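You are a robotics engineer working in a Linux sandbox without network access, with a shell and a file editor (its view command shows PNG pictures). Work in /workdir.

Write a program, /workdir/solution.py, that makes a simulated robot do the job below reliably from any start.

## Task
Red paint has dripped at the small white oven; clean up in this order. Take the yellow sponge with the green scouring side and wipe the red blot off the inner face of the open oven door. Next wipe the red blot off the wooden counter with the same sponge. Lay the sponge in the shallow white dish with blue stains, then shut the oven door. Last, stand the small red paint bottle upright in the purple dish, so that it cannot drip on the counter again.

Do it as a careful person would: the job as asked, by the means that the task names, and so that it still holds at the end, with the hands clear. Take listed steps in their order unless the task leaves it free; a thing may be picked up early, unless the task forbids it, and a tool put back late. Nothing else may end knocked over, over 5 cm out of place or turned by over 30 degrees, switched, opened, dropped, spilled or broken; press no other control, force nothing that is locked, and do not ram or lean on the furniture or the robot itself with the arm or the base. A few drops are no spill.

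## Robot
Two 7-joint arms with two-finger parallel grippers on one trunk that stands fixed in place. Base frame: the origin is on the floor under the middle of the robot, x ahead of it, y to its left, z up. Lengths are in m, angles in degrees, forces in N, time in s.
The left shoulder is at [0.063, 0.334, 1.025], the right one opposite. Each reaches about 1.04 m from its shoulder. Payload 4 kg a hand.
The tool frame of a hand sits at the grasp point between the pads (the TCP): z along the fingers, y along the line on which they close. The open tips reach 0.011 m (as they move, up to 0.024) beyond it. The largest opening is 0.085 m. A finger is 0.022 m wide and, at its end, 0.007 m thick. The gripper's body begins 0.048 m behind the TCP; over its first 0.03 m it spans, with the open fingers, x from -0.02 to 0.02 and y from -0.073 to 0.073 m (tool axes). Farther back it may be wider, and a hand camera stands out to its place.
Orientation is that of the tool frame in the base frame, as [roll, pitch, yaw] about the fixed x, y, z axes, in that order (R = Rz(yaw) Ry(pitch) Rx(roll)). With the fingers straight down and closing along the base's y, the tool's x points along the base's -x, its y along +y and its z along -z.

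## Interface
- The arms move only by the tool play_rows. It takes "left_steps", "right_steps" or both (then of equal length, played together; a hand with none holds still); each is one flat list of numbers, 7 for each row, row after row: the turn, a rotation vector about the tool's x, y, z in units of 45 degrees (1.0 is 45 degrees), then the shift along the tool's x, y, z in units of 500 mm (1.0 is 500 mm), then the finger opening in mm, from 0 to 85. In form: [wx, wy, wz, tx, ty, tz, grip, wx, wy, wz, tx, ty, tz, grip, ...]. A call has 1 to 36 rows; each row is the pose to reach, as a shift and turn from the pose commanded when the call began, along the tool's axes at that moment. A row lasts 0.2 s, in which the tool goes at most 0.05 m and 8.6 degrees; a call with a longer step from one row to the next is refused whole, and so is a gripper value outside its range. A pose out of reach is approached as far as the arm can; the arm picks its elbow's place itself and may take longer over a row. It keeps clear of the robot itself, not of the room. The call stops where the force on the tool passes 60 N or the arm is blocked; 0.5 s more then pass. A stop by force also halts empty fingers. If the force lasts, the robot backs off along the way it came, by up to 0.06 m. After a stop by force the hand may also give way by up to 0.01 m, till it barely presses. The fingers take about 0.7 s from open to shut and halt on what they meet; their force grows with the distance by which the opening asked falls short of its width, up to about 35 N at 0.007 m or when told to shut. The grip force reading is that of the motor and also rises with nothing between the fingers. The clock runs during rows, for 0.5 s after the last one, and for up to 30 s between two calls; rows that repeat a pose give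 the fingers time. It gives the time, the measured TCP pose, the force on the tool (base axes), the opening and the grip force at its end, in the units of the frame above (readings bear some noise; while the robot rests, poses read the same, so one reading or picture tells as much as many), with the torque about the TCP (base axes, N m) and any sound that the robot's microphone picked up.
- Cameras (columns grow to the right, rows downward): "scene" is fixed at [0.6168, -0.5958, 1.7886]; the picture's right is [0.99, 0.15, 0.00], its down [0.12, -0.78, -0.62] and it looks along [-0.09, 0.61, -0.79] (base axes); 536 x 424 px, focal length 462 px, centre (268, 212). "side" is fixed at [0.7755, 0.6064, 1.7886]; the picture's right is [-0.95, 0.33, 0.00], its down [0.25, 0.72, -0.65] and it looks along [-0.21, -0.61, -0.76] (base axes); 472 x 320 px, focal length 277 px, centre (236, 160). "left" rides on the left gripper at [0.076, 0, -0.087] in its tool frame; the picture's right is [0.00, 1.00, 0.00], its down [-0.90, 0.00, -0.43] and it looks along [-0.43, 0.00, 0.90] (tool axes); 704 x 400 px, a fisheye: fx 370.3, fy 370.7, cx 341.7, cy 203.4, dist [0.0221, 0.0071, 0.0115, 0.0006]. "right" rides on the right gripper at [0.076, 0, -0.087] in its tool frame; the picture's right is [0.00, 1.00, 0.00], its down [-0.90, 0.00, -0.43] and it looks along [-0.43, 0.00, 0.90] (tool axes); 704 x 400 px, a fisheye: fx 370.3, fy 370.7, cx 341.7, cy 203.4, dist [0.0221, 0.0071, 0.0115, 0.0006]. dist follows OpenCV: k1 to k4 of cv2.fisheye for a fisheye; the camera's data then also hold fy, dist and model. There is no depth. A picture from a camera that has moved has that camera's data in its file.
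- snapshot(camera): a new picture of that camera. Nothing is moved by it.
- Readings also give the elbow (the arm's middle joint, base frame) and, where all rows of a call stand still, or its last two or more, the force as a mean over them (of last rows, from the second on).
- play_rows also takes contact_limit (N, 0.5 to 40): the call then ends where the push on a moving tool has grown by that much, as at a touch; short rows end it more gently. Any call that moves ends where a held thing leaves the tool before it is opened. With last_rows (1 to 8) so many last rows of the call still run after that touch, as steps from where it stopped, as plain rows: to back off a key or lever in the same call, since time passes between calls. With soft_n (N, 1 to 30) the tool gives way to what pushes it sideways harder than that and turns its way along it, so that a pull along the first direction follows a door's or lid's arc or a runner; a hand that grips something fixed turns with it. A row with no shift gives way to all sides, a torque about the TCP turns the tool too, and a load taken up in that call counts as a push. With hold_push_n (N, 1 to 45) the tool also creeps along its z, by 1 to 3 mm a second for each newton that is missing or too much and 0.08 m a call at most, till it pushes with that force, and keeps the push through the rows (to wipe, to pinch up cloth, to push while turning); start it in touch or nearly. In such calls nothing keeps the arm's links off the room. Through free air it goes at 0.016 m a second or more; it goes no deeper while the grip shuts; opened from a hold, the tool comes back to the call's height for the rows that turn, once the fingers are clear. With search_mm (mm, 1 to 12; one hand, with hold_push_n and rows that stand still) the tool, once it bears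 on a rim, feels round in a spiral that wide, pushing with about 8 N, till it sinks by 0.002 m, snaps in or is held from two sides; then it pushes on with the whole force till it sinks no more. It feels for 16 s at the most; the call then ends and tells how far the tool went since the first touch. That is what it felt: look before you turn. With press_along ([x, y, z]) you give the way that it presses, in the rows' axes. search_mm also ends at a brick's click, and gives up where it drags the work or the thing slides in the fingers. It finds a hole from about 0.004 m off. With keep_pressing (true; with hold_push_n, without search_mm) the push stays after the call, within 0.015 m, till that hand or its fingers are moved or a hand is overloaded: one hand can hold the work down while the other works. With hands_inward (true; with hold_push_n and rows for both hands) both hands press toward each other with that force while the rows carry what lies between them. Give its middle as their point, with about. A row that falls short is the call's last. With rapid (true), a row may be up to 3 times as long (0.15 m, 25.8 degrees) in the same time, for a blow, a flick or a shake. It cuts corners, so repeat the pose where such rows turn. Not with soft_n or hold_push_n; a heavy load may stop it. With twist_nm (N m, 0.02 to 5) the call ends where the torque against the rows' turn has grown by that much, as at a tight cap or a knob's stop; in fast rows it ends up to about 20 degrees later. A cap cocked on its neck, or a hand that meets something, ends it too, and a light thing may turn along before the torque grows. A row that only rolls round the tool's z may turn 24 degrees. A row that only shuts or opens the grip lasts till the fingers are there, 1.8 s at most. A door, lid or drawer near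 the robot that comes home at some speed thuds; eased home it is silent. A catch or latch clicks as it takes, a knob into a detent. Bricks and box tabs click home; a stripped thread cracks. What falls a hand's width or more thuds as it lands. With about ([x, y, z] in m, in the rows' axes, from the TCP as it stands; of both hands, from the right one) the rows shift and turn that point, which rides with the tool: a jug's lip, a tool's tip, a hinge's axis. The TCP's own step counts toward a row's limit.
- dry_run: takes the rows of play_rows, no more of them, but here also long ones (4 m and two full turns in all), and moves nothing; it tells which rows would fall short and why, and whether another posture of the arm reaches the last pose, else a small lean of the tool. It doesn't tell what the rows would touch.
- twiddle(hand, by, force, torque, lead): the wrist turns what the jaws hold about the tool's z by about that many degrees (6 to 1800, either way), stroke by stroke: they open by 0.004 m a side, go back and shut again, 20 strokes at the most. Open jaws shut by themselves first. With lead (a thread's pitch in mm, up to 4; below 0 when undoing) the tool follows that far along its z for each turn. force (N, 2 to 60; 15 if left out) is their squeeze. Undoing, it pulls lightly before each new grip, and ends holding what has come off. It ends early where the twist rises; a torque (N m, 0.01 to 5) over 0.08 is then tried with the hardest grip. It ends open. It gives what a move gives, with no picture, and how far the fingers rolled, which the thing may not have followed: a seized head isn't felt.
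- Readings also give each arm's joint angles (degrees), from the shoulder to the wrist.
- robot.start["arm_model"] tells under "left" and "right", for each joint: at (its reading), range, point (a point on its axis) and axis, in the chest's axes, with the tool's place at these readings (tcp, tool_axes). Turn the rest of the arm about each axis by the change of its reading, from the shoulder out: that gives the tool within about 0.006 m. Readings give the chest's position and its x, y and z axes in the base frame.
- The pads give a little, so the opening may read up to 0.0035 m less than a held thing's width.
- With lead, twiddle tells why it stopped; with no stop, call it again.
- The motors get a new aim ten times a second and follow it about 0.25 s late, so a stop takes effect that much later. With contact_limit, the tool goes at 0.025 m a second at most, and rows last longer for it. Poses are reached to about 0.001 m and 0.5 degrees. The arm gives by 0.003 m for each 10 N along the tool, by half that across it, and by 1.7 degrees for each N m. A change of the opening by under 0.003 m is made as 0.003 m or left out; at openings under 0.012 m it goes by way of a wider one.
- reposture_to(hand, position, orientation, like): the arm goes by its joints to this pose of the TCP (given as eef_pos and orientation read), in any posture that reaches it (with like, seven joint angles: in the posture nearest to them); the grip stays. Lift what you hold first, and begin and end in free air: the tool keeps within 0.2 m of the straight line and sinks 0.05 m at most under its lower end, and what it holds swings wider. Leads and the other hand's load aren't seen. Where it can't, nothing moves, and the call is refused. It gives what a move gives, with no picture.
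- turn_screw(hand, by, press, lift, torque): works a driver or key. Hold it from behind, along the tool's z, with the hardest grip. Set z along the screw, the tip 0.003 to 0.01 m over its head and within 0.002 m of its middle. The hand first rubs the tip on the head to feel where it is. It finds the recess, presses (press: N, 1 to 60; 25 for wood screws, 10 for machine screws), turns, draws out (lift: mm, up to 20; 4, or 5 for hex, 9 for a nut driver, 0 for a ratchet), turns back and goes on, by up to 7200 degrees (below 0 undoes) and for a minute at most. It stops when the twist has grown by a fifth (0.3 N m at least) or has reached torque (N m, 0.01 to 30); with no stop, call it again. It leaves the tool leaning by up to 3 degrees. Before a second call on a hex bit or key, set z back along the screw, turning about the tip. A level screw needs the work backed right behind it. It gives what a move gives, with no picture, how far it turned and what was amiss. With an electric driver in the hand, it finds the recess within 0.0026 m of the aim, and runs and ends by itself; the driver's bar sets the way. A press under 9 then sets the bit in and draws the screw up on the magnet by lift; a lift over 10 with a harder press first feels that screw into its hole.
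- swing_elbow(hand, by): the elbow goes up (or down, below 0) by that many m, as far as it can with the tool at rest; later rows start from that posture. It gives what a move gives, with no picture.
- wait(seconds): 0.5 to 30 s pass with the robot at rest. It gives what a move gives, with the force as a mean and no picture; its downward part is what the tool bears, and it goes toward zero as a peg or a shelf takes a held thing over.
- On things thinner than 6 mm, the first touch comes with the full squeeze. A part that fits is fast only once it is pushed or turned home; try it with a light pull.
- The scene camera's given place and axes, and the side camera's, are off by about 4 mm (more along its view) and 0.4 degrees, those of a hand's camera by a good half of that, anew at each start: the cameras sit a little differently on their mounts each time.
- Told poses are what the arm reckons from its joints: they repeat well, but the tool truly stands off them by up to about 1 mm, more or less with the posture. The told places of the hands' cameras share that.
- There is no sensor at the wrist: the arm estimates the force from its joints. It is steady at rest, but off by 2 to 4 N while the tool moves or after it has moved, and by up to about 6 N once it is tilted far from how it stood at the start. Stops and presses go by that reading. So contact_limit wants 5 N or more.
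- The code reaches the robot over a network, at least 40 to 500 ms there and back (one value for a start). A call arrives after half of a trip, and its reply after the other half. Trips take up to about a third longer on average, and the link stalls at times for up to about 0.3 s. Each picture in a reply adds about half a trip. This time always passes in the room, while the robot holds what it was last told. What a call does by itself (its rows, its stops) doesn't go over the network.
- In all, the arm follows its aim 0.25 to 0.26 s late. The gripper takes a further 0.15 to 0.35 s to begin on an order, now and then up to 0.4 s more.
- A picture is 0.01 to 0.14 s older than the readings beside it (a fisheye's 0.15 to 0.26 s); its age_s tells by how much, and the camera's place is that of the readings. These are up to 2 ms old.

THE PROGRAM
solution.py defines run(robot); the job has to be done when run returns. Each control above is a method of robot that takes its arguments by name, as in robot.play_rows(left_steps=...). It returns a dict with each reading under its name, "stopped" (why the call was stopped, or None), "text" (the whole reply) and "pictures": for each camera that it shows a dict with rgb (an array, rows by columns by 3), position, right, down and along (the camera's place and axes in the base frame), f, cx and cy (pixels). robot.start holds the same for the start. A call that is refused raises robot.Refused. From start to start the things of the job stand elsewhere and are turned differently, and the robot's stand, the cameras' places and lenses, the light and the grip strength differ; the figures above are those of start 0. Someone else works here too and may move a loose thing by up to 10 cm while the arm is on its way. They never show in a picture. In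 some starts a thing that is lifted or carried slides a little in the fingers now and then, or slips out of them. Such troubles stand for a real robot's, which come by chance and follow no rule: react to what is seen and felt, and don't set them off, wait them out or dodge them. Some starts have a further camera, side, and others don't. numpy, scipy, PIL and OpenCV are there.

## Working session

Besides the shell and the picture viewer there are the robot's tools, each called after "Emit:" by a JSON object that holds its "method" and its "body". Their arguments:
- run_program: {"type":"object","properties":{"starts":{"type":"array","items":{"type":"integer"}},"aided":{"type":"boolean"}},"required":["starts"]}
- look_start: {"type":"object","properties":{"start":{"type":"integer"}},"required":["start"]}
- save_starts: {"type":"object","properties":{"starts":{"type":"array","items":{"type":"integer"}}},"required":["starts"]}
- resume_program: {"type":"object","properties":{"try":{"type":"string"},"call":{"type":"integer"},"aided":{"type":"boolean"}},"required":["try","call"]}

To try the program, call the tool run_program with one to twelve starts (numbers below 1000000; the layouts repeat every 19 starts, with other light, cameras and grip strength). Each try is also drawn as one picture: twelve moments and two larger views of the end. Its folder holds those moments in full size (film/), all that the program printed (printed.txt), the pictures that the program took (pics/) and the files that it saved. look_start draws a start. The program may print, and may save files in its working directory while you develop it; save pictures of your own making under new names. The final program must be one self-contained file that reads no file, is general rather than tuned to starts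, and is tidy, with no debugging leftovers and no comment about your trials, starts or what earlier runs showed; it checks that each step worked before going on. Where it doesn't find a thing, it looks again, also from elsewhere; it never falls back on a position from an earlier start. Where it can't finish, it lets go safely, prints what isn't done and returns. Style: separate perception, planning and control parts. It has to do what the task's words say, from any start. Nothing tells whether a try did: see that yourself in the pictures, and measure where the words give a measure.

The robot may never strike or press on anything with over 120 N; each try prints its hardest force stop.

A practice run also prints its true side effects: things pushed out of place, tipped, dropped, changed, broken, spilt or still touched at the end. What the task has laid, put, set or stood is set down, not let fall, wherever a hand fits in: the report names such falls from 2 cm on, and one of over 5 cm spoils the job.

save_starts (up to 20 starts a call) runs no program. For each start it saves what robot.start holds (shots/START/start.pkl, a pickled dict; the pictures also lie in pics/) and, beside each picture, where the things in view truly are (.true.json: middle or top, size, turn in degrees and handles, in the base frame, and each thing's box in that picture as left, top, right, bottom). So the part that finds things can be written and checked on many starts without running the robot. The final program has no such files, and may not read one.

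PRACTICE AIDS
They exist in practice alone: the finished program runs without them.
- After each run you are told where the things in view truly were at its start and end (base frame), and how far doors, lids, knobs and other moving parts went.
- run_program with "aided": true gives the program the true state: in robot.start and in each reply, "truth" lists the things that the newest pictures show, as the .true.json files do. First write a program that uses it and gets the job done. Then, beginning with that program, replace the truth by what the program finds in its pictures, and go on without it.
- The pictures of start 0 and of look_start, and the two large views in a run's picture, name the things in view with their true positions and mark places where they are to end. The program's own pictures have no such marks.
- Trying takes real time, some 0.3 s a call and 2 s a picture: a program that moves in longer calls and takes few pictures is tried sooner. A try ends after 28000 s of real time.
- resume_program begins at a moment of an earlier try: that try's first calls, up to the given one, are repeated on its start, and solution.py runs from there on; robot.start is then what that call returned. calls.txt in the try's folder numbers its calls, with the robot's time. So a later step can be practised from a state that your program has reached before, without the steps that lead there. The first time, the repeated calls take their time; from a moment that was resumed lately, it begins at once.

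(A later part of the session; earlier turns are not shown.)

```bash
cd /workdir; cat src/p0.py
```

```text
"""Wipe the paint off the oven door and the counter, put the sponge away, shut the door, stow the bottle.

The right hand works with the sponge and shuts the door; the left hand moves the bottle.
The file has five parts: shapes, perception, planning, control, and the job that ties them together.
Lengths are in metres and angles in degrees, in the robot's base frame.
"""
import contextlib
import copy
import functools
import itertools
import math
from dataclasses import dataclass, replace

import cv2
import numpy as np
from scipy.spatial.transform import Rotation

# ======================================================================================
# Shapes: frames, and the sizes of the things and of the hand
# ======================================================================================

X, Y, Z = np.eye(3)
COUNTER_Z = 0.90
WORK_AREA = ((0.40, 1.00), (-0.70, 0.70))


def unit(v):
    return np.asarray(v, float) / np.linalg.norm(v)


def rot(axis, degrees):
    return Rotation.from_rotvec(unit(axis) * math.radians(degrees)).as_matrix()


def tool_axes(heading, lean):
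    """Fingers down, tipped forward by `lean` with the camera on top, pointing toward `heading`."""
    return rot(Z, heading) @ rot(Y, -lean) @ np.diag([1.0, -1.0, -1.0])


def bearing(v):
    return math.degrees(math.atan2(v[1], v[0]))


def wrap(degrees):
    return (degrees + 180) % 360 - 180


def flat_distance(a, b):
    return float(np.hypot(a[0] - b[0], a[1] - b[1]))


def best(options):
    """The option with the highest score, out of (score, option) pairs; None if there is none."""
    return max(options, key=lambda option: option[0], default=(0, None))[1]


class Pose:
    """A rigid frame. `a * b` chains two frames, `a(points)` maps local points outward."""

    def __init__(self, p, R=None):
        self.p = np.array(p, float)
        self.R = np.eye(3) if R is None else np.array(R, float)

    def __mul__(self, other):
        return Pose(self(other.p), self.R @ other.R)

    def __call__(self, points):
        return np.asarray(points, float) @ self.R.T + self.p

    def local(self, points):
        return (np.asarray(points, float) - self.p) @ self.R

    def inverse(self):
        return Pose(-self.R.T @ self.p, self.R.T)

    def shifted(self, offset):
        return Pose(self.p + offset, self.R)

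    def turn_to(self, goal):
        return math.degrees(Rotation.from_matrix(self.R.T @ goal.R).magnitude())

    def is_near(self, other, distance, turn):
        return np.linalg.norm(self.p - other.p) < distance and self.turn_to(other) < turn

    def steps_to(self, goal, step, turn):
        """Poses up to and including `goal`, at most `step` and `turn` apart."""
        spin = Rotation.from_matrix(self.R.T @ goal.R).as_rotvec()
        count = max(1, math.ceil(max(np.linalg.norm(goal.p - self.p) / step, self.turn_to(goal) / turn)))
        return [Pose(self.p + (goal.p - self.p) * share, self.R @ Rotation.from_rotvec(spin * share).as_matrix())
                for share in np.arange(1, count + 1) / count]


def ring(radius, z, count=20):
    angle = np.arange(count) * 2 * np.pi / count
    return np.stack([radius * np.cos(angle), radius * np.sin(angle), np.full(count, z)], 1)


def box_points(low, high, spacing=0.012):
    """Points on the faces of a box."""
    axes = [np.linspace(a, b, max(2, math.ceil((b - a) / spacing) + 1)) for a, b in zip(low, high)]
    grid = np.stack(np.meshgrid(*axes, indexing="ij"), -1).reshape(-1, 3)
    return grid[(np.isclose(grid, low) | np.isclose(grid, high)).any(1)]


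def box_distance(points, low, high):
    """Signed distance from points to a box."""
    excess = np.maximum(np.asarray(low) - points, points - np.asarray(high))
    return np.linalg.norm(np.maximum(excess, 0), axis=-1) + np.minimum(excess.max(-1), 0)


def column_distance(sideways, above):
    """Signed distance to an upright column, from the distances to its wall and to its top."""
    return np.hypot(np.maximum(sideways, 0), np.maximum(above, 0)) + np.minimum(np.maximum(sideways, above), 0)


@dataclass
class Sponge:
    """Its frame sits in the middle of the face it rests on: x along its length, z up."""
    FLAT = (0.090, 0.060, 0.032)
    ON_EDGE = (0.090, 0.032, 0.060)
    ON_END = (0.060, 0.032, 0.090)

    pose: Pose
    size: tuple = FLAT

    @property
    def bounds(self):
        length, width, height = self.size
        return (-length / 2, -width / 2, 0.0), (length / 2, width / 2, height)

    @property
    def middle(self):
        return self.pose(Z * self.size[2] / 2)

    def outline(self):
        return self.pose(box_points(*self.bounds, spacing=0.016))

    def distance(self, points):
        return box_distance(self.pose.local(points), *self.bounds)


@dataclass
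class Bottle:
    """Its frame sits in the middle of its foot, z toward the cap."""
    RADIUS = 0.0175
    HEIGHT = 0.098
    BODY = np.vstack([ring(0.0170, 0.001), ring(0.0170, 0.059)])
    SHOULDER = np.vstack([ring(0.0168, 0.068), ring(0.0110, 0.079)])
    CAP = np.vstack([ring(0.0120, 0.079), ring(0.0120, 0.098)])

    pose: Pose

    @property
    def upright(self):
        return self.pose.R[2, 2] > 0.9

    @property
    def middle(self):
        return self.pose(Z * self.HEIGHT / 2)

    def outline(self):
        return self.pose(np.vstack([self.BODY, ring(self.RADIUS, 0.03), self.SHOULDER, self.CAP]))

    def distance(self, points):
        local = self.pose.local(points)
        return column_distance(np.hypot(local[..., 0], local[..., 1]) - self.RADIUS,
                               np.abs(local[..., 2] - self.HEIGHT / 2) - self.HEIGHT / 2)


@dataclass
class Dish:
    RADIUS = 0.0645
    WHITE_HEIGHT = 0.020
    PURPLE_HEIGHT = 0.036
    FLOOR = 0.004

    centre: np.ndarray
    height: float

    @property
    def middle(self):
        return self.centre + Z * self.height / 2

    def outline(self):
        return self.centre + np.vstack([ring(self.RADIUS, self.height), ring(0.04, 0.0)])

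    def distance(self, points):
        local = points - self.centre
        radial = np.hypot(local[..., 0], local[..., 1])
        inside = self.FLOOR + (self.height - self.FLOOR) * np.clip((radial - 0.043) / 0.016, 0, 1)
        return column_distance(radial - self.RADIUS, local[..., 2] - inside)


@dataclass
class Door:
    """The oven's drop-down door. `hinge` has x into the oven and y along the hinge, to the left."""
    WIDTH = 0.354
    LENGTH = 0.234
    THICKNESS = 0.012
    HINGE_HEIGHT = 0.022
    OPEN = 82.7
    HANDLE = ((-0.228, -0.12, -0.052), (-0.212, 0.12, 0.0))
    OVEN = ((0.004, -0.28, -0.03), (0.33, 0.178, 0.25))

    hinge: Pose
    angle: float = OPEN

    def leaf(self, angle=None):
        """Frame in the leaf's middle plane: x from the free edge toward the hinge, z out of the inner face."""
        return self.hinge * Pose(np.zeros(3), rot(Y, 90 - (self.angle if angle is None else angle)))

    @property
    def face(self):
        return self.leaf() * Pose(Z * self.THICKNESS / 2)

    @property
    def bounds(self):
        return (-self.LENGTH, -self.WIDTH / 2, -self.THICKNESS / 2), (0.0, self.WIDTH / 2, self.THICKNESS / 2)

    def covers(self, points, inset=0.0):
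        local = self.face.local(points)
        return ((np.abs(local[..., 0] + self.LENGTH / 2) < self.LENGTH / 2 - inset)
                & (np.abs(local[..., 1]) < self.WIDTH / 2 - inset))

    def distance(self, points):
        """Distance to the leaf with its handle, or to the oven."""
        on_leaf = self.leaf().local(points)
        return np.min([box_distance(on_leaf, *self.bounds), box_distance(on_leaf, *self.HANDLE),
                       box_distance(self.hinge.local(points), *self.OVEN)], axis=0)


@dataclass
class Blot:
    """Paint on a surface; `pose` sits in its middle, z out of the surface."""
    pose: Pose
    radius: float


class Clutter:
    """The other tall things, as columns over the marked cells of a grid on the work area."""
    HEIGHT = 0.115
    SPACING = 0.004

    def __init__(self, cells):
        self.sideways = (cv2.distanceTransform((~cells).astype(np.uint8), cv2.DIST_L2, 5) - 1) * self.SPACING

    def distance(self, points):
        cell = np.round((points[..., :2] - np.array(WORK_AREA)[:, 0]) / self.SPACING).astype(int)
        cell = np.clip(cell, 0, np.array(self.sideways.shape) - 1)
        return column_distance(self.sideways[cell[..., 0], cell[..., 1]], points[..., 2] - COUNTER_Z - self.HEIGHT)


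def tip_reach(opening):
    """How far the fingertips stand beyond the tool's origin."""
    return 0.024 - 0.013 * (opening / 0.085) ** 2


def finger_parts(opening):
    """Convex pieces of both fingers, each as points in the tool frame."""
    tip, inner = tip_reach(opening), opening / 2
    knuckle = 0.062 + 0.13 * opening
    sections = [(tip, inner, inner + 0.007, 0.011), (tip - 0.012, inner, inner + 0.014, 0.011),
                (tip - 0.037, inner, inner + 0.017, 0.012), (tip - 0.046, inner - 0.002, inner + 0.028, 0.018),
                (-0.060, 0.002, knuckle, 0.020), (-0.085, 0.0, 0.066, 0.028)]
    parts = []
    for side in (1, -1):
        corners = [np.array([[x * half, side * y, z] for x in (-1, 0, 1) for y in (near, (near + far) / 2, far)])
                   for z, near, far, half in sections]
        parts += [np.vstack([a + (b - a) * share for share in np.linspace(0, 1, 4)])
                  for a, b in zip(corners, corners[1:])]
    return parts


@functools.lru_cache
def hand_points(opening):
    """Points on the whole hand, with its camera and the wrist, in the tool frame."""
    wrist = [ring(0.046, z, 12) for z in np.arange(-0.085, -0.32, -0.025)]
    camera = box_points((0.04, -0.025, -0.125), (0.10, 0.025, -0.075), spacing=0.025)
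    return np.vstack(finger_parts(opening) + wrist + [camera])
```

```bash
cd /workdir; cat src/p1.py
```

```text
# ======================================================================================
# Perception: find the things in calibrated pictures by fitting their shapes
# ======================================================================================


def ramp(value, low, high):
    return np.clip((value - low) / (high - low), 0, 1)


class View:
    """One picture with its camera model and colour maps. `hidden` marks what blocks the view."""
    WOOD_TINT = np.float32([1.12, 1.0, 0.805])

    def __init__(self, picture):
        self.position = np.asarray(picture["position"], float)
        self.axes = np.array([picture["right"], picture["down"], picture["along"]], float)
        self.focal = np.array([picture["f"], picture.get("fy", picture["f"])], float)
        self.centre = np.array([picture["cx"], picture["cy"]], float)
        self.distortion = np.asarray(picture["dist"], float) if picture.get("model") == "fisheye" else None
        self.rgb = self._balanced(cv2.GaussianBlur(np.asarray(picture["rgb"], np.float32) / 255, (0, 0), 0.7))
        self.shape = self.rgb.shape[:2]
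        self.log = np.log(self.rgb + 0.03)
        hue, saturation, self.value = cv2.split(cv2.cvtColor(self.rgb, cv2.COLOR_RGB2HSV))

        def tint(middle, half_width, weak, strong, darkest):
            return (ramp(np.abs(wrap(hue - middle)), half_width + 3, half_width - 3)
                    * ramp(saturation, weak, strong) * ramp(self.value, darkest, darkest + 0.04))

        self.red = tint(-1.5, 14.5, 0.25, 0.45, 0.14)
        self.green = tint(125, 45, 0.17, 0.27, 0.05)
        self.yellow = tint(50, 11, 0.43, 0.57, 0.12)
        self.purple = tint(295, 35, 0.13, 0.23, 0.08)
        self.blue = tint(220, 22, 0.32, 0.45, 0.08)
        self.warmth = self.log[..., 0] - self.log[..., 2]
        self.pale = ramp(self.warmth, 0.27, 0.17) * ramp(saturation, 0.25, 0.15) * ramp(self.value, 0.25, 0.40)
        self.hidden = np.zeros(self.shape, bool)

    def _balanced(self, rgb):
        """The picture without its colour cast, as judged by the wood of the counter."""
        samples = self.sample(rgb, grid(level(COUNTER_Z), (0.56, 0.85), WORK_AREA[1], 0.005))
        hue, saturation, value = cv2.split(cv2.cvtColor(samples, cv2.COLOR_RGB2HSV))
        wood = samples[(np.abs(hue - 45) < 30) & (saturation > 0.05) & (saturation < 0.6) & (value > 0.3)]
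        return np.clip(rgb * self.WOOD_TINT / np.median(wood / wood[:, 1:2], 0), 0, 1) if len(wood) > 100 else rgb

    def without(self, *bodies):
        """The same view with convex bodies, each given as points, marked as hidden."""
        view = copy.copy(self)
        for points in bodies:
            view.hidden = view.hidden | grow(self.silhouette(points), round(self.focal[0] / 55))
        return view

    def _bend(self, angle):
        return angle * np.polyval(np.r_[self.distortion[::-1], 1.0], angle ** 2)

    def project(self, points):
        local = (np.asarray(points, float) - self.position) @ self.axes.T
        if self.distortion is None:
            scale = 1 / np.maximum(local[..., 2], 1e-2)
        else:
            radial = np.maximum(np.hypot(local[..., 0], local[..., 1]), 1e-9)
            scale = self._bend(np.minimum(np.arctan2(radial, local[..., 2]), 1.5)) / radial
        return local[..., :2] * scale[..., None] * self.focal + self.centre

    def on_plane(self, pixels, plane):
        """Where the rays of these pixels meet the xy plane of a frame."""
        offset = (np.asarray(pixels, float) - self.centre) / self.focal
        if self.distortion is not None:
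            radial = np.maximum(np.linalg.norm(offset, axis=-1, keepdims=True), 1e-9)
            table = np.linspace(0, 1.5, 600)
            offset = offset * np.tan(np.interp(radial, self._bend(table), table)) / radial
        rays = np.concatenate([offset, np.ones(offset.shape[:-1] + (1,))], -1) @ self.axes
        normal = plane.R[:, 2]
        return self.position + rays * ((plane.p - self.position) @ normal / np.minimum(rays @ normal, -1e-3))[..., None]

    def sample(self, image, points, outside=0.0):
        """Values of an image where a two-dimensional array of points shows."""
        pixels = self.project(points).astype(np.float32)
        return cv2.remap(np.asarray(image, np.float32), pixels[..., 0], pixels[..., 1], cv2.INTER_LINEAR,
                         borderMode=cv2.BORDER_CONSTANT, borderValue=(outside,) * 3)

    def sees(self, points):
        return self.sample(~self.hidden, points) > 0.99

    def silhouette(self, points, window=None):
        """Mask of a convex body, over the picture or over a (left, top, right, bottom) window of it."""
        return fill_hull(self.project(points), window or (0, 0, self.shape[1], self.shape[0]))

    def window(self, points):
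        pixels = self.project(points)
        size = self.shape[::-1]
        return (*np.clip(pixels.min(0) - 1, 0, size).astype(int), *np.clip(pixels.max(0) + 2, 0, size).astype(int))


def fill_hull(pixels, window):
    left, top, right, bottom = window
    mask = np.zeros((bottom - top, right - left), np.uint8)
    if mask.size:
        corners = np.round(np.clip(pixels - (left, top), -3000, 3000) * 16).astype(np.int32)
        cv2.fillConvexPoly(mask, cv2.convexHull(corners), 1, cv2.LINE_8, 4)
    return mask > 0


def crop(image, window):
    left, top, right, bottom = window
    return image[top:bottom, left:right]


def disc(radius):
    return cv2.getStructuringElement(cv2.MORPH_ELLIPSE, (2 * radius + 1, 2 * radius + 1))


def grow(mask, radius):
    return cv2.dilate(mask.astype(np.uint8), disc(radius)) > 0


def level(z):
    return Pose(Z * z)


def grid(plane, x_range, y_range, spacing):
    xs, ys = np.meshgrid(np.arange(*x_range, spacing), np.arange(*y_range, spacing), indexing="ij")
    return plane(np.stack([xs, ys, np.zeros_like(xs)], -1))


def patches(mask, least, join=0):
    """Masks of the connected patches with at least `least` cells, the largest first."""
    count, labels = cv2.connectedComponents(grow(mask, join).astype(np.uint8))
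    sizes = np.bincount(labels[mask], minlength=count)
    return [(labels == index) & mask for index in np.argsort(-sizes) if index and sizes[index] >= least]


def climb(score, start, steps, halvings=4):
    """Pattern search for the parameters with the highest score."""
    params, steps = np.array(start, float), np.array(steps, float)
    top = score(params)
    for _ in range(halvings + 1):
        for _ in range(12):
            before = top
            for index, sign in itertools.product(range(len(params)), (1, -1)):
                trial = params.copy()
                trial[index] += sign * steps[index]
                value = score(trial)
                if value > top:
                    params, top = trial, value
            if top == before:
                break
        steps /= 2
    return params, top


def edge_contrast(view, points, outward, width):
    """For each row of edge points: how much brighter it is on their outer side (0 to 1), and the share in view."""
    bright = view.log[..., 0]
    outer, inner = points + outward * width, points - outward * width
    seen = view.sees(outer) & view.sees(inner)
    step = view.sample(bright, outer) - view.sample(bright, inner)
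    return (np.tanh(np.maximum(step, 0) / 0.7) * seen).sum(-1) / np.maximum(seen.sum(-1), 1), seen.mean(-1)


def find_door(view):
    """The open door, from the edges of its dark frame. The front and left edges, where the hand works, fix its place."""
    along, across = np.linspace(-Door.LENGTH + 0.01, -0.03, 12), np.linspace(-0.16, 0.16, 16)
    edges = [(np.stack([across * 0 - Door.LENGTH, across, across * 0], 1), -X)]
    edges += [(np.stack([along, along * 0 + side * Door.WIDTH / 2, along * 0], 1), side * Y) for side in (1, -1)]

    def door_at(x, y, yaw):
        return Door(Pose((x, y, COUNTER_Z + Door.HINGE_HEIGHT), rot(Z, yaw)))

    def contrasts(door, width, shifts=np.zeros((1, 3))):
        face = door.face
        found = [edge_contrast(view, face(points) + shifts[:, None], face.R @ outward, width)
                 for points, outward in edges]
        return np.array([contrast * ramp(share, 0.15, 0.4) for contrast, share in found])

    shifts = grid(level(0), (0.62, 1.02), (-0.6, 0.6), 0.008).reshape(-1, 3)
    rough = {yaw: contrasts(door_at(0, 0, yaw), 0.008, shifts).mean(0) for yaw in range(-20, 21, 4)}
    yaw = max(rough, key=lambda key: rough[key].max())
    params = (*shifts[rough[yaw].argmax()][:2], yaw)
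    for width in (0.008, 0.004, 0.002):
        params, _ = climb(lambda v: contrasts(door_at(*v), width)[:2].mean(), params, (width, width, 1))
    door = door_at(*params)
    return door if min(contrasts(door, 0.004)[:2].min(), contrasts(door, 0.014).min()) > 0.4 else None


def oven_mask(view, door):
    return view.silhouette(door.hinge(box_points(*Door.OVEN, spacing=0.05)))


def leaf_mask(view, door):
    return view.silhouette(door.leaf()(box_points(*door.bounds, spacing=0.03)))


def sponge_fitter(view, cover):
    """A function that rates a guess of the sponge: 1 if it explains all that is green or yellow near it."""
    colour = np.maximum(view.green, view.yellow)
    evidence = np.where(view.hidden | cover, colour * (colour > 0.5), 2 * colour - 1)

    def overlap(sponge):
        points = sponge.pose(box_points(*sponge.bounds, spacing=0.045) * (0.97, 0.97, 1))
        window = view.window(points)
        return float(crop(evidence, window)[view.silhouette(points, window)].sum())

    return overlap, colour


def find_sponge(view, door, dishes=()):
    """The sponge on the counter, on the door or in a dish; part of it may be under the door."""
    no_cover = np.zeros(view.shape, bool)
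    under_door = sponge_fitter(view, leaf_mask(view, door))
    in_the_open = sponge_fitter(view, no_cover)
    colour = in_the_open[1] * ~oven_mask(view, door)
    places = grid(level(COUNTER_Z + 0.04), *WORK_AREA, 0.003)
    green = view.sample(view.green, places) > 0.5
    found = []
    for patch in patches(view.sample(colour, places) > 0.5, least=90, join=1)[:6]:
        if patch.sum() > 2000 or not (green[patch].mean() > 0.08 or patch.sum() > 350):
            continue
        seed = places[patch].mean(0)
        ground = level(COUNTER_Z + 0.007 * any(flat_distance(seed, dish.centre) < 0.04 for dish in dishes))
        supports = [(ground, under_door[0])] if not door.covers(seed, 0.03) else []
        if door.covers(seed, -0.01) and door.angle > 60:
            supports.append((door.face, in_the_open[0]))
        fits = []
        for (plane, overlap), size in itertools.product(supports, (Sponge.FLAT, Sponge.ON_EDGE, Sponge.ON_END)):
            start = plane.local(view.on_plane(view.project(seed), plane * level(size[2] * 0.8)))

            def sponge_at(v, plane=plane, size=size):
                return Sponge(plane * Pose((v[0], v[1], 0), rot(Z, v[2])), size)

            def score(v, overlap=overlap, sponge_at=sponge_at):
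                return overlap(sponge_at(v))

            rough = max((climb(score, (start[0], start[1], yaw), (0.01, 0.01, 8), 1) for yaw in range(0, 180, 45)),
                        key=lambda fit: fit[1])
            params, top = climb(score, rough[0], (0.003, 0.003, 3), 3)
            fits.append((top * (1.0 if size == Sponge.FLAT else 0.96), sponge_at(params)))
        if fits:
            top, sponge = max(fits, key=lambda fit: fit[0])
            mask = view.silhouette(sponge.outline())
            quality = top / max((colour * grow(mask, 12)).sum(), 0.35 * mask.sum(), 1)
            if quality > 0.6:
                found.append((quality + 0.5 * min(green[patch].mean(), 0.4), sponge))
    return best(found)


def bottle_colours(view, bottle):
    """The pixels in view of a guess of the bottle: redness on its body and shoulder, whiteness on its cap."""
    body, shoulder, cap = (bottle.pose(part) for part in (Bottle.BODY, Bottle.SHOULDER, Bottle.CAP))
    window = view.window(np.vstack([body, cap]))
    seen, red, pale = (crop(image, window) for image in (~view.hidden, view.red, view.pale))
    on_body, on_shoulder, on_cap = (view.silhouette(part, window) & seen for part in (body, shoulder, cap))
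    if bottle.pose.local(view.position)[2] > 0.07:
        on_shoulder &= ~on_cap
        on_body &= ~(on_cap | on_shoulder)
    else:
        on_shoulder &= ~on_body
        on_cap &= ~(on_body | on_shoulder)
    return red[on_body], red[on_shoulder], (pale - red)[on_cap]


def bottle_overlap(view, bottle):
    """How many pixels speak for a guess of the bottle. A label may hide much of the body's red."""
    body, shoulder, cap = bottle_colours(view, bottle)
    return float((1.2 * body - 0.2).sum() + (2.5 * shoulder - 1.0).sum() + (1.5 * cap - 0.6).sum())


def bottle_shows(view, bottle):
    """Whether the bottle's red shoulder shows where it is expected, even with its cap in the shade."""
    shoulder = bottle_colours(view, bottle)[1]
    return shoulder.size > 20 and shoulder.mean() > 0.45


def fallen_bottle(x, y, yaw, dish):
    """The bottle on its side with its waist at (x, y). In a dish, its upper part leans on the wall."""
    for rise in range(0, 61, 3):
        axes = rot(Z, yaw) @ rot(Y, 90 - rise)
        foot_z = COUNTER_Z + Dish.FLOOR * bool(dish) + Bottle.RADIUS * math.cos(math.radians(rise))
        bottle = Bottle(Pose((x - 0.038 * axes[0, 2], y - 0.038 * axes[1, 2], foot_z), axes))
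        if not dish or dish.distance(bottle.pose(np.vstack([Bottle.SHOULDER, Bottle.CAP]))).min() > -0.002:
            break
    return bottle


def find_bottle(view, door, dishes=()):
    """The red bottle, upright or fallen."""
    places = grid(level(COUNTER_Z + 0.04), *WORK_AREA, 0.002)
    red = view.sample(view.red * ~(oven_mask(view, door) | leaf_mask(view, door) | view.hidden), places) > 0.6
    found = []
    for patch in patches(red, least=25, join=6)[:5]:
        seed = places[patch].mean(0)
        dish = next((dish for dish in dishes if flat_distance(seed, dish.centre) < 0.05), None)

        def upright(v, dish=dish):
            return Bottle(Pose((v[0], v[1], COUNTER_Z + Dish.FLOOR * bool(dish))))

        def fallen(v, dish=dish):
            return fallen_bottle(*v, dish)

        def spot(z, seed=seed):
            return view.on_plane(view.project(seed), level(COUNTER_Z + z))[:2]

        guesses = [(upright, spot(z), (0.006, 0.006)) for z in (0.02, 0.045, 0.07)]
        guesses += [(fallen, (*spot(0.02), yaw), (0.006, 0.006, 12)) for yaw in range(0, 360, 60)]
        rough = [(*climb(lambda v: bottle_overlap(view, model(v)), start, steps, 1), model, steps)
                 for model, start, steps in guesses]
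        params, _, model, steps = max(rough, key=lambda fit: fit[1])
        params, _ = climb(lambda v: bottle_overlap(view, model(v)), params, np.array(steps) / 3, 3)
        _, shoulder, cap = bottle_colours(view, model(params))
        if bottle_shows(view, model(params)) and cap.size > 20 and cap.mean() > 0.45:
            found.append((shoulder.mean() + cap.mean(), model(params)))
    return best(found)


def rim_response(view, places, spacing, least_in_view):
    """For each place: how much of a circle of a dish's radius round it follows edges in the picture."""
    image = view.sample(view.log, places)
    seen = ~grow(~view.sees(places), 2)
    dx, dy = (cv2.Sobel(image, cv2.CV_32F, *order, ksize=3, scale=1 / 8) for order in ((0, 1), (1, 0)))
    cos2, sin2 = (dx * dx - dy * dy).sum(-1), (2 * dx * dy).sum(-1)
    weight = seen / (np.hypot(cos2, sin2) + 0.03 ** 2)
    reach = int(Dish.RADIUS / spacing) + 4
    kx, ky = np.mgrid[-reach:reach + 1, -reach:reach + 1] * spacing
    band = np.exp(-0.5 * ((np.hypot(kx, ky) - Dish.RADIUS) / 0.0015) ** 2)
    band, angle = band / band.sum(), np.arctan2(ky, kx)

    def convolve(values, kernel):
        return cv2.filter2D(values.astype(np.float32), -1, kernel.astype(np.float32), borderType=cv2.BORDER_CONSTANT)

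    response = convolve(cos2 * weight, band * np.cos(2 * angle)) + convolve(sin2 * weight, band * np.sin(2 * angle))
    return response / np.maximum(convolve(seen, band), least_in_view)


def find_dish(view, height):
    """The white or the purple dish, by its rim and its colour. Most of it has to be in view."""
    spacing = 0.0015
    places = grid(level(COUNTER_Z + height - 0.001), *WORK_AREA, spacing)
    seen = view.sees(places).astype(np.float32)

    def share_inside(values):
        return cv2.blur(view.sample(values, places) * seen, (50, 50)) / (cv2.blur(seen, (50, 50)) + 0.01)

    if height == Dish.PURPLE_HEIGHT:
        colour = ramp(share_inside(view.purple), 0.15, 0.4)
    else:
        stains = (cv2.blur(view.warmth, (31, 31)) - view.warmth > 0.05) & (view.warmth < 0.05) & (view.value > 0.2)
        colour = ramp(share_inside(stains), 0.005, 0.04) * ramp(share_inside(view.purple + view.blue), 0.5, 0.3)
    score = colour * rim_response(view, places, spacing, 0.8)
    peak = np.unravel_index(score.argmax(), score.shape)
    return Dish(np.r_[places[peak][:2], COUNTER_Z], height) if score[peak] > 0.5 else None


def still_there(view, dish):
    """Whether a dish's rim shows where it was found before; a third of it in view is enough."""
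    spacing = 0.0015
    places = grid(Pose(dish.centre + Z * (dish.height - 0.001)), (-0.09, 0.09), (-0.09, 0.09), spacing)
    close = np.linalg.norm(places[..., :2] - dish.centre[:2], axis=-1) < 0.009
    return rim_response(view, places, spacing, 0.33)[close].max() > 0.35


def find_blot(view, surface, allowed):
    """The patch of a surface that holds the most red; `allowed` tells which points belong to the surface."""
    spacing = 0.001
    corners = surface.local(np.array([[x, y, surface.p[2]] for x in WORK_AREA[0] for y in WORK_AREA[1]]))
    places = grid(surface, *zip(corners.min(0)[:2], corners.max(0)[:2]), spacing)
    red = view.sample(view.red * ~view.hidden, places) * allowed(places)
    log = view.sample(view.log, places)
    found = []
    for patch in patches(red > 0.3, least=60, join=4):
        middle, radius = cv2.minEnclosingCircle(np.argwhere(patch).astype(np.float32))
        reds, greens, blues = log[patch].T
        if radius * spacing < 0.045 and abs(np.median(blues - greens)) < 0.2:
            blot = Blot(Pose(places[round(middle[0]), round(middle[1])], surface.R), radius * spacing)
            found.append((np.sum((reds - greens) ** 2), blot))
    return best(found)


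def red_marks(view, places):
    """For a fine grid on a surface: which cells are redder than their surroundings, and which are in view."""
    rgb = view.sample(view.rgb, places)
    usual = cv2.medianBlur(np.round(rgb * 255).astype(np.uint8), 41) / np.float32(255)
    red, green, blue = np.moveaxis(rgb - usual, -1, 0)
    seen = ~grow(~view.sees(places), 6)
    return (np.minimum(red - green, red - 2 * green + blue) > 0.04) & seen, seen


def find_clutter(view, door):
    """The tall things beside the oven that have no part in the job: dark grey lids, and the feet of blue housings."""
    def beside_oven(places):
        below = door.hinge.local(view.on_plane(view.project(places), level(COUNTER_Z)))
        return view.sees(places) & (below[..., 0] > -Door.LENGTH - 0.05) & (below[..., 1] > Door.WIDTH / 2 + 0.08)

    tops, feet = (grid(level(COUNTER_Z + z), *WORK_AREA, Clutter.SPACING) for z in (0.10, 0.01))
    brightness = view.sample(view.value, tops)
    dark = brightness < 0.55 * np.percentile(brightness[view.sees(tops)], 70)
    grey = view.sample(np.ptp(view.rgb, axis=-1) / (view.value + 0.02), tops) < 0.22
    lids = cv2.morphologyEx((dark & grey & beside_oven(tops)).astype(np.uint8), cv2.MORPH_CLOSE, disc(2))
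    cells = cv2.morphologyEx(lids, cv2.MORPH_OPEN, disc(4)) > 0
    for housing in patches((view.sample(view.blue, feet) > 0.4) & beside_oven(feet), least=150, join=2):
        cells |= fill_hull(np.argwhere(housing)[:, ::-1], (0, 0, *cells.shape[::-1]))
    return Clutter(cells)


def refit_held(view, hand, thing):
    """A thing in the fingers, moved to where it shows if it has clearly slid along the pads or swung about them."""
    if isinstance(thing, Sponge):
        waist = thing.pose(box_points((-0.028, -0.04, 0.0), (0.028, 0.04, thing.size[2])))
        overlap = sponge_fitter(view, view.silhouette(waist))[0]
    else:
        def overlap(bottle):
            return bottle_overlap(view, bottle)
    area = (view.silhouette(thing.outline()) & ~view.hidden).sum()

    def moved(v):
        return replace(thing, pose=hand * Pose((v[0], 0, v[1]), rot(Y, v[2])) * hand.inverse() * thing.pose)

    params, top = climb(lambda v: overlap(moved(v)) / area, (0, 0, 0), (0.004, 0.004, 4), 2)
    return moved(params) if top > max(0.2, overlap(thing) / area + 0.15) else thing
```

```bash
cd /workdir; cat src/p2.py src/p3.py
```

```text
# ======================================================================================
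# Planning: choose hand poses that the arm reaches and that keep clear of everything else
# ======================================================================================

SHOULDERS = {"left": np.array([0.063, 0.334, 1.025]), "right": np.array([0.063, -0.334, 1.025])}
UPPER_ARM, FOREARM, WRIST_TO_TOOL = 0.4208, 0.3143, 0.3095
LOOKOUTS = {"left": Pose((0.54, 0.34, 1.23), tool_axes(0, 32)), "right": Pose((0.54, -0.18, 1.23), tool_axes(0, 32))}
WIDE, SHUT = 0.085, 0.0
SPONGE_OPEN, SPONGE_HOLD = 0.076, 0.040
BOTTLE_OPEN, BOTTLE_HOLD = 0.060, 0.026
SPONGE_TILT = 10
HOVER = 0.05


@dataclass
class Room:
    """What is known of the things on the counter. A thing that is in a hand is not listed."""
    door: Door = None
    clutter: Clutter = None
    white: Dish = None
    purple: Dish = None
    sponge: Sponge = None
    bottle: Bottle = None

    @property
    def dishes(self):
        return [dish for dish in (self.white, self.purple) if dish]

    def without(self, *names):
        return replace(self, **dict.fromkeys(names))

    def clearance(self, poses, body):
        """Least distance from the things to a body, given as points in the tool frame, at any of these poses."""
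        points = np.vstack([pose(body) for pose in poses])
        return min((thing.distance(points).min() for thing in vars(self).values() if thing), default=1.0)

    def over_counter(self, point):
        """Whether a point lies safely behind the counter's edge, up to which the open door reaches."""
        return self.door.hinge.local(point)[0] > -Door.LENGTH


@dataclass
class Grasp:
    """`hand` grips `thing`; `slide` then brings it out from under the door."""
    hand: Pose
    thing: object
    slide: np.ndarray
    clearance: float


def within_reach(side, *poses):
    """Whether the arm gets to the poses with its elbow up, and its wrist within its bend and roll."""
    for pose in poses:
        line = pose(-Z * WRIST_TO_TOOL) - SHOULDERS[side]
        span = np.linalg.norm(line)
        if not 0.30 < span < 0.715:
            return False
        along = (UPPER_ARM ** 2 - FOREARM ** 2 + span ** 2) / (2 * span)
        elbow = line * along / span + unit(Z - line * line[2] / span ** 2) * math.sqrt(UPPER_ARM ** 2 - along ** 2)
        bend = math.degrees(math.acos(np.clip(unit(line - elbow) @ pose.R[:, 2], -1, 1)))
        roll = wrap(bearing(pose.R[:, 1]) + 90 - bearing(line))
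        if bend > 108 or abs(roll) > 140:
            return False
    return True


def body_points(opening, load=None):
    """The hand with what it holds."""
    return np.vstack([hand_points(opening), load.outline()]) if load else hand_points(opening)


def plan_route(room, start, goal, body):
    """Waypoints up, across and down, no higher than is needed."""
    for floor in min(start.p[2], goal.p[2]) + np.arange(0, 0.35, 0.01):
        first, second = (pose.shifted(Z * max(floor - pose.p[2], 0)) for pose in (start, goal))
        across = [first] + first.steps_to(second, 0.012, 5)
        if min(pose(body)[:, 2].min() for pose in across) > COUNTER_Z + 0.015 and room.clearance(across, body) > 0.015:
            break
    return [first, second, goal]


def plan_vantage(room, side, body, point, height, back, heading=0):
    """A pose from which the hand's camera sees a point ahead of the fingers."""
    for rise, extra in itertools.product((0, 0.03, 0.06, 0.1, 0.15), (0, 0.03, 0.06, 0.1)):
        place = np.array([point[0], point[1], COUNTER_Z + height + rise]) - rot(Z, heading) @ X * (back + extra)
        pose = Pose(place, tool_axes(heading, 30 + 100 * extra))
        if within_reach(side, pose) and room.clearance([pose], body) > 0.02:
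            return pose
    return LOOKOUTS[side]


def leans_to_reach(side, dish, leans):
    """Those leans of the hand with which it gets to a dish; a far dish takes a flat hand."""
    above = dish.centre + Z * (dish.height + 0.09)
    return [lean for lean in leans
            if within_reach(side, Pose(above, tool_axes(bearing(above - SHOULDERS[side]), lean)))]


def plan_sponge_grasp(room, sponge, hand_now=LOOKOUTS["right"]):
    """A grip across the sponge's middle with room for the open fingers; None if there is none."""
    room, options = room.without("sponge"), []
    leftward = room.door.hinge.R[:, 1]
    outline = sponge.outline()
    sheltered = outline[room.door.covers(outline, -0.006) & (room.door.face.local(outline)[:, 2] < -0.005)]
    slide = leftward * (Door.WIDTH / 2 + 0.008 - room.door.hinge.local(sheltered)[:, 1].min(initial=Door.WIDTH / 2 + 0.008))
    if slide.any() and room.without("door").clearance([Pose(slide * share) for share in (0.5, 1)], outline) < 0.003:
        return None
    opening = sponge.size[1] + 0.016
    leans = [lean - SPONGE_TILT for lean in leans_to_reach("right", room.white, np.arange(20, 51, 10) + SPONGE_TILT)]
    for flip, lean in itertools.product((0, 180), leans):
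        frame, axes = sponge.pose * Pose(np.zeros(3), rot(Z, flip)), tool_axes(0, lean)
        hand = frame * Pose(Z * 0.018 - axes[:, 2] * tip_reach(SPONGE_HOLD), axes)
        poses = [hand.shifted(Z * rise) for rise in np.arange(0, HOVER + 0.011, 0.015)] + [hand.shifted(slide)]
        if within_reach("right", *poses):
            clearance = room.clearance(poses, hand_points(opening))
            score = min(clearance, 0.01) - 2e-4 * abs(lean - 30) - 5e-5 * hand_now.turn_to(hand)
            options.append((score, Grasp(hand, replace(sponge, pose=frame), slide, clearance)))
    grasp = best(options)
    return grasp if grasp and grasp.clearance > 0.004 else None


def ways_out(room, sponge, blots):
    """Straight slides after which the sponge can be gripped, clear of the paint and of the counter's edge."""
    outline = sponge.outline()
    top_face = outline[outline[:, 2] > outline[:, 2].max() - 0.02]
    for heading in range(0, 360, 15):
        way = rot(Z, heading) @ X
        for length in np.arange(0.01, 0.121, 0.01):
            moved = replace(sponge, pose=sponge.pose.shifted(way * length))
            on_paint = any(moved.distance(blot.pose.p) < blot.radius + 0.006 for blot in blots)
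            toward_edge = way[0] < -0.01 and not room.over_counter(moved.middle)
            if on_paint or toward_edge or room.clearance([Pose(way * length)], top_face) < 0.002:
                break
            grasp = not room.door.covers(moved.middle, -0.02) and plan_sponge_grasp(room, moved)
            if grasp and grasp.clearance > 0.011:
                yield way, length + 0.006
                break


def plan_drag(room, sponge, blots):
    """Shut fingers press on a sponge that cannot be gripped and draw it into the open: (hand pose, shift).

    Pressed less than about its height behind its leading edge, the sponge rolls instead of sliding.
    """
    room, options = room.without("sponge"), []
    half = np.array(sponge.size[:2]) / 2
    spots = list(itertools.product(*(np.linspace(0.012 - extent, extent - 0.012, 9) for extent in half)))
    for way, length in ways_out(room, sponge, blots):
        course = (way @ sponge.pose.R)[:2]
        for spot, side_lean in itertools.product(spots, (25, 40, 0)):
            lead = ((half - np.sign(course) * spot) / (np.abs(course) + 1e-6)).min()
            score = min(lead, 0.043) - 0.1 * length - 0.15 * np.linalg.norm(spot) - 2e-5 * abs(side_lean - 25)
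            options.append((score, spot, side_lean, way * (length if lead > 0.036 else min(length, 0.022))))

    @functools.cache
    def press(spot, side_lean):
        axes = rot(X, -side_lean) @ tool_axes(0, 12)
        hand = Pose(sponge.pose((*spot, sponge.size[2] - 0.007)) - axes[:, 2] * tip_reach(SHUT), axes)
        return hand if is_free([hand.shifted(Z * rise) for rise in np.arange(0, HOVER + 0.001, 0.01)]) else None

    def is_free(poses):
        return within_reach("right", *poses) and room.clearance(poses, hand_points(SHUT)) > 0.007

    for _, spot, side_lean, shift in sorted(options, key=lambda option: -option[0]):
        hand = press(spot, side_lean)
        if hand and is_free([hand.shifted(shift * share) for share in (0.25, 0.5, 0.75, 1)]):
            return hand, shift
    return None


def plan_strokes(room, spot, sponge, lead):
    """Hand poses that rub the held sponge to and fro over a spot, in three lanes, its middle about `lead` ahead of it.

    The strokes end where they begin, since the sponge drags along what it does not soak up.
    """
    options, loose_things = [], room.without("door")
    for heading, swing, lane, ahead in itertools.product(range(-90, 91, 15), (0.055, 0.035, 0.018), (0.016, 0.006),
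                                                         {lead, lead / 2, 0, -0.015}):
        frame = spot * Pose(np.zeros(3), rot(Z, heading))
        offsets = [(0, 0)] + [(x * lane, y * swing) for x in (0, -1, 1) for y in (1, -1, 1, -1)] + [(0, 0)]
        poses = [frame * Pose((x + ahead, y, 0)) * sponge.pose.inverse() for x, y in offsets]
        extremes = [poses[index] for index in (5, 6, 9, 10)] + [poses[0].shifted(Z * HOVER)]
        if within_reach("right", *extremes):
            clearance = min(room.clearance(extremes, hand_points(SPONGE_HOLD)),
                            loose_things.clearance(extremes, sponge.outline()) + 0.004)
            score = min(clearance, 0.012) + 0.05 * (swing + lane - abs(ahead - lead)) - 1e-5 * abs(heading)
            options.append((score, poses))
    return best(options)


def plan_inspections(room, spot, sponge):
    """Hand poses that hold the sponge to either side of a spot, so that the camera sees the spot past it."""
    body = body_points(SPONGE_HOLD, sponge)
    for side, heading in ((-1, 0), (1, 0), (-1, 30), (1, 30)):
        for rise in np.arange(0.09, 0.24, 0.015):
            pose = spot * Pose(np.zeros(3), rot(Z, heading)) * Pose((0, side * 0.125, rise), tool_axes(0, 24))
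            if within_reach("right", pose) and room.clearance([pose], body) > 0.018:
                yield pose
                break


def room_to_let_go(room, side, hand, opening):
    """The clearance with which the hand gets down to a pose and opens there; 0 if it does not get there."""
    poses, body = [hand, hand.shifted(Z * HOVER)], hand_points(opening)
    body = body[body[:, 2] < -0.02]
    if not within_reach(side, *poses) or hand(body)[:, 2].min() < COUNTER_Z + 0.008:
        return 0.0
    return max(room.clearance(poses, body), 0.0)


def plan_setting(room, side, hand_now, load, place, opening):
    """The hand pose that sets a held thing upright on a place; None if there is none.

    For a far place the sponge may go down with its rear edge first.
    """
    options = []
    own_heading = bearing(load.pose.inverse().R[:, 1]) + 90
    tilts = (0, SPONGE_TILT / 2, SPONGE_TILT, SPONGE_TILT + 5) if isinstance(load, Sponge) else (0,)
    for heading, tilt in itertools.product(range(-120, 121, 10), tilts):
        hand = Pose(place, rot(Z, heading) @ rot(Y, -tilt) @ rot(Z, -own_heading)) * load.pose.inverse()
        hand = hand.shifted(Z * (place[2] - hand(load.outline())[:, 2].min()))
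        clearance = room_to_let_go(room, side, hand, opening)
        if clearance:
            options.append((min(clearance, 0.02) - 1e-4 * hand_now.turn_to(hand) - 8e-4 * tilt, hand))
    return best(options)


def plan_aside(room, side, hand_now, load, opening):
    """The hand pose that sets a held thing on a bare place of the counter, upright if the grip allows it.

    Otherwise it is laid down with its top toward the robot, where the next grip can turn it upright.
    """
    places = grid(room.door.hinge * level(-Door.HINGE_HEIGHT), (-0.20, -0.08), (0.25, 0.70), 0.025).reshape(-1, 3)
    places = sorted(places, key=lambda place: 0.1 * flat_distance(place, hand_now.p)
                    - min(room.clearance([Pose(place)], [Z * 0.02]), 0.09))[:12]
    for place in places:
        hand = plan_setting(room, side, hand_now, load, place, opening)
        if hand:
            return hand
    options = []
    for (rank, place), turn in itertools.product(enumerate(places), range(-150, 151, 15)):
        turned = Pose(np.zeros(3), rot(Z, turn) @ hand_now.R)
        hand = turned.shifted(place - (*turned(load.middle)[:2], turned(load.outline())[:, 2].min()))
        if room_to_let_go(room, side, hand, opening) > 0.01 and within_reach(side, *hand_now.steps_to(hand, 1, 30)):
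            options.append((-(hand * load.pose).R[0, 2] - 0.02 * rank, hand))
    return best(options)


def door_push(door, angle):
    """The pose in which the shut fingertips bear on the outside of the door's left corner at an angle of the door."""
    axes = door.hinge.R @ tool_axes(-20, 45)
    corner = door.leaf(angle)((-Door.LENGTH + 0.016, Door.WIDTH / 2 - 0.02, -Door.THICKNESS / 2))
    return Pose(corner - axes @ (0.011, 0, tip_reach(SHUT)), axes)


def plan_bottle_grasp(room, bottle):
    """A grip across the bottle's body; None if there is no room for one.

    A lying bottle is best taken with the hand slanting over its cap, since that grip can turn it upright.
    """
    room, options = room.without("bottle"), []
    if bottle.upright:
        station, depth = 0.06, 0.010
        grips = [(heading, lean, 1e-4 * abs(heading + 10) + 3e-4 * abs(lean - 30))
                 for heading in range(-80, 81, 10) for lean in leans_to_reach("left", room.purple, range(10, 61, 10))]
    else:
        station, depth, cap = 0.045, 0.014, bearing(bottle.pose.R[:, 2])
        grips = [(cap + 180, 45, 0.0), (cap, -25, 0.002), (cap, 0, 0.014), (cap + 180, 0, 0.014), (cap, 25, 0.016)]
    for heading, lean, cost in grips:
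        axes = tool_axes(heading, lean)
        hand = Pose(bottle.pose(Z * station) - axes[:, 2] * depth, axes)
        poses = [hand * Pose(-Z * back) for back in (0, 0.025, 0.05, 0.075)]
        if within_reach("left", *poses):
            clearance = room.clearance(poses, hand_points(BOTTLE_OPEN))
            if clearance > 0.001:
                options.append((min(clearance, 0.02) - cost, Grasp(hand, bottle, np.zeros(3), clearance)))
    return best(options)


# ======================================================================================
# Control: drive one arm through poses and read what it feels
# ======================================================================================


class Unfinished(Exception):
    """A step of the job cannot be done."""


class Mishap(Exception):
    """Something unforeseen broke off a motion; the step has to look again and start over."""


class Arm:
    """One arm with its gripper and camera. `load` is what it holds, with its pose in the tool frame."""
    ROWS_PER_CALL = 36
    TURN_PER_ROW = 7.5

    def __init__(self, robot, side):
        self.robot, self.side = robot, side
        self.opening = WIDE
        self.load = None
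        self._read(robot.start)

    def _read(self, reply):
        axes = Rotation.from_euler("xyz", reply[f"{self.side}_orientation"], degrees=True).as_matrix()
        self.pose = Pose(reply[f"{self.side}_eef_pos"], axes)
        self.gap = reply[f"{self.side}_finger_gap"]
        self.squeeze = reply[f"{self.side}_gripper_force"]
        self.stopped = reply.get("stopped")
        self.clicked = "click" in reply.get("text", "").partition("heard:")[2]

    def _play(self, goals, step, rest=0, **options):
        """Go through the goals in rows of at most `step`, then stand still for `rest` rows."""
        poses = [pose for start, goal in zip([self.pose, *goals], goals)
                 for pose in start.steps_to(goal, step, self.TURN_PER_ROW)]
        poses += poses[-1:] * rest
        rows = []
        for pose in poses[:self.ROWS_PER_CALL]:
            change = self.pose.inverse() * pose
            rows += [*Rotation.from_matrix(change.R).as_rotvec(degrees=True) / 45, *change.p / 0.5, self.opening * 1000]
        self._read(self.robot.play_rows(**{f"{self.side}_steps": [float(value) for value in rows]}, **options))
        if self.load and not self.feels_load():
            self.load, self.opening = None, self.opening + 0.03
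            raise Mishap("what the hand held has slipped out")
        if not self.stopped and len(poses) > self.ROWS_PER_CALL:
            self._play(poses[self.ROWS_PER_CALL:], step, **options)

    def feels_load(self):
        return self.squeeze > 1.5

    @property
    def body(self):
        return body_points(max(self.opening, self.gap if not self.load else 0), self.load)

    @property
    def held(self):
        """The load in the base frame."""
        return replace(self.load, pose=self.pose * self.load.pose)

    def unfold(self, pose):
        """Go to a pose by the joints, into the posture with the elbow up and the wrist in the middle of its roll."""
        swing = bearing(pose.p - SHOULDERS[self.side])
        self._read(self.robot.reposture_to(
            hand=self.side, position=pose.p.tolist(), like=[swing, 15, 0, 70, 0, 65, -swing],
            orientation=Rotation.from_matrix(pose.R).as_euler("xyz", degrees=True).tolist()))

    def move(self, *goals, step=0.035):
        """Move through free air and make sure that the hand arrives."""
        self._play(goals, step, rest=1)
        if not self.stopped and np.linalg.norm(self.pose.p - goals[-1].p) > 0.004:
            self._play(goals[-1:], step, rest=1)
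        if self.stopped or np.linalg.norm(self.pose.p - goals[-1].p) > 0.012:
            raise Mishap(f"the {self.side} arm did not get where it should")

    def feel(self, goal, force):
        """Creep toward a pose; tells whether a touch of that force ended the motion."""
        self._play([goal], 0.004, contact_limit=force)
        return bool(self.stopped)

    def rub(self, goals, push, into):
        """Go through the goals while pressing along a direction with a steady force."""
        self._play(goals, 0.012, hold_push_n=push, press_along=(self.pose.R.T @ into).tolist())
        if self.stopped:
            raise Mishap("the wiping was stopped")

    def set_fingers(self, opening):
        self.opening = opening
        self._play([self.pose], 0.01, rest=3)

    def take(self, thing, opening):
        """Close the fingers on a thing; tells whether they hold it."""
        self.set_fingers(opening)
        if self.feels_load():
            self.load = replace(thing, pose=self.pose.inverse() * thing.pose)
        return self.feels_load()

    def release(self, opening):
        self.load = None
        self.set_fingers(opening)

    def look(self):
        """A view from the hand's camera, with the fingers marked as hidden."""
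        view = View(self.robot.snapshot(camera=self.side)["pictures"][self.side])
        return view.without(*(self.pose(part) for part in finger_parts(self.gap)))
```

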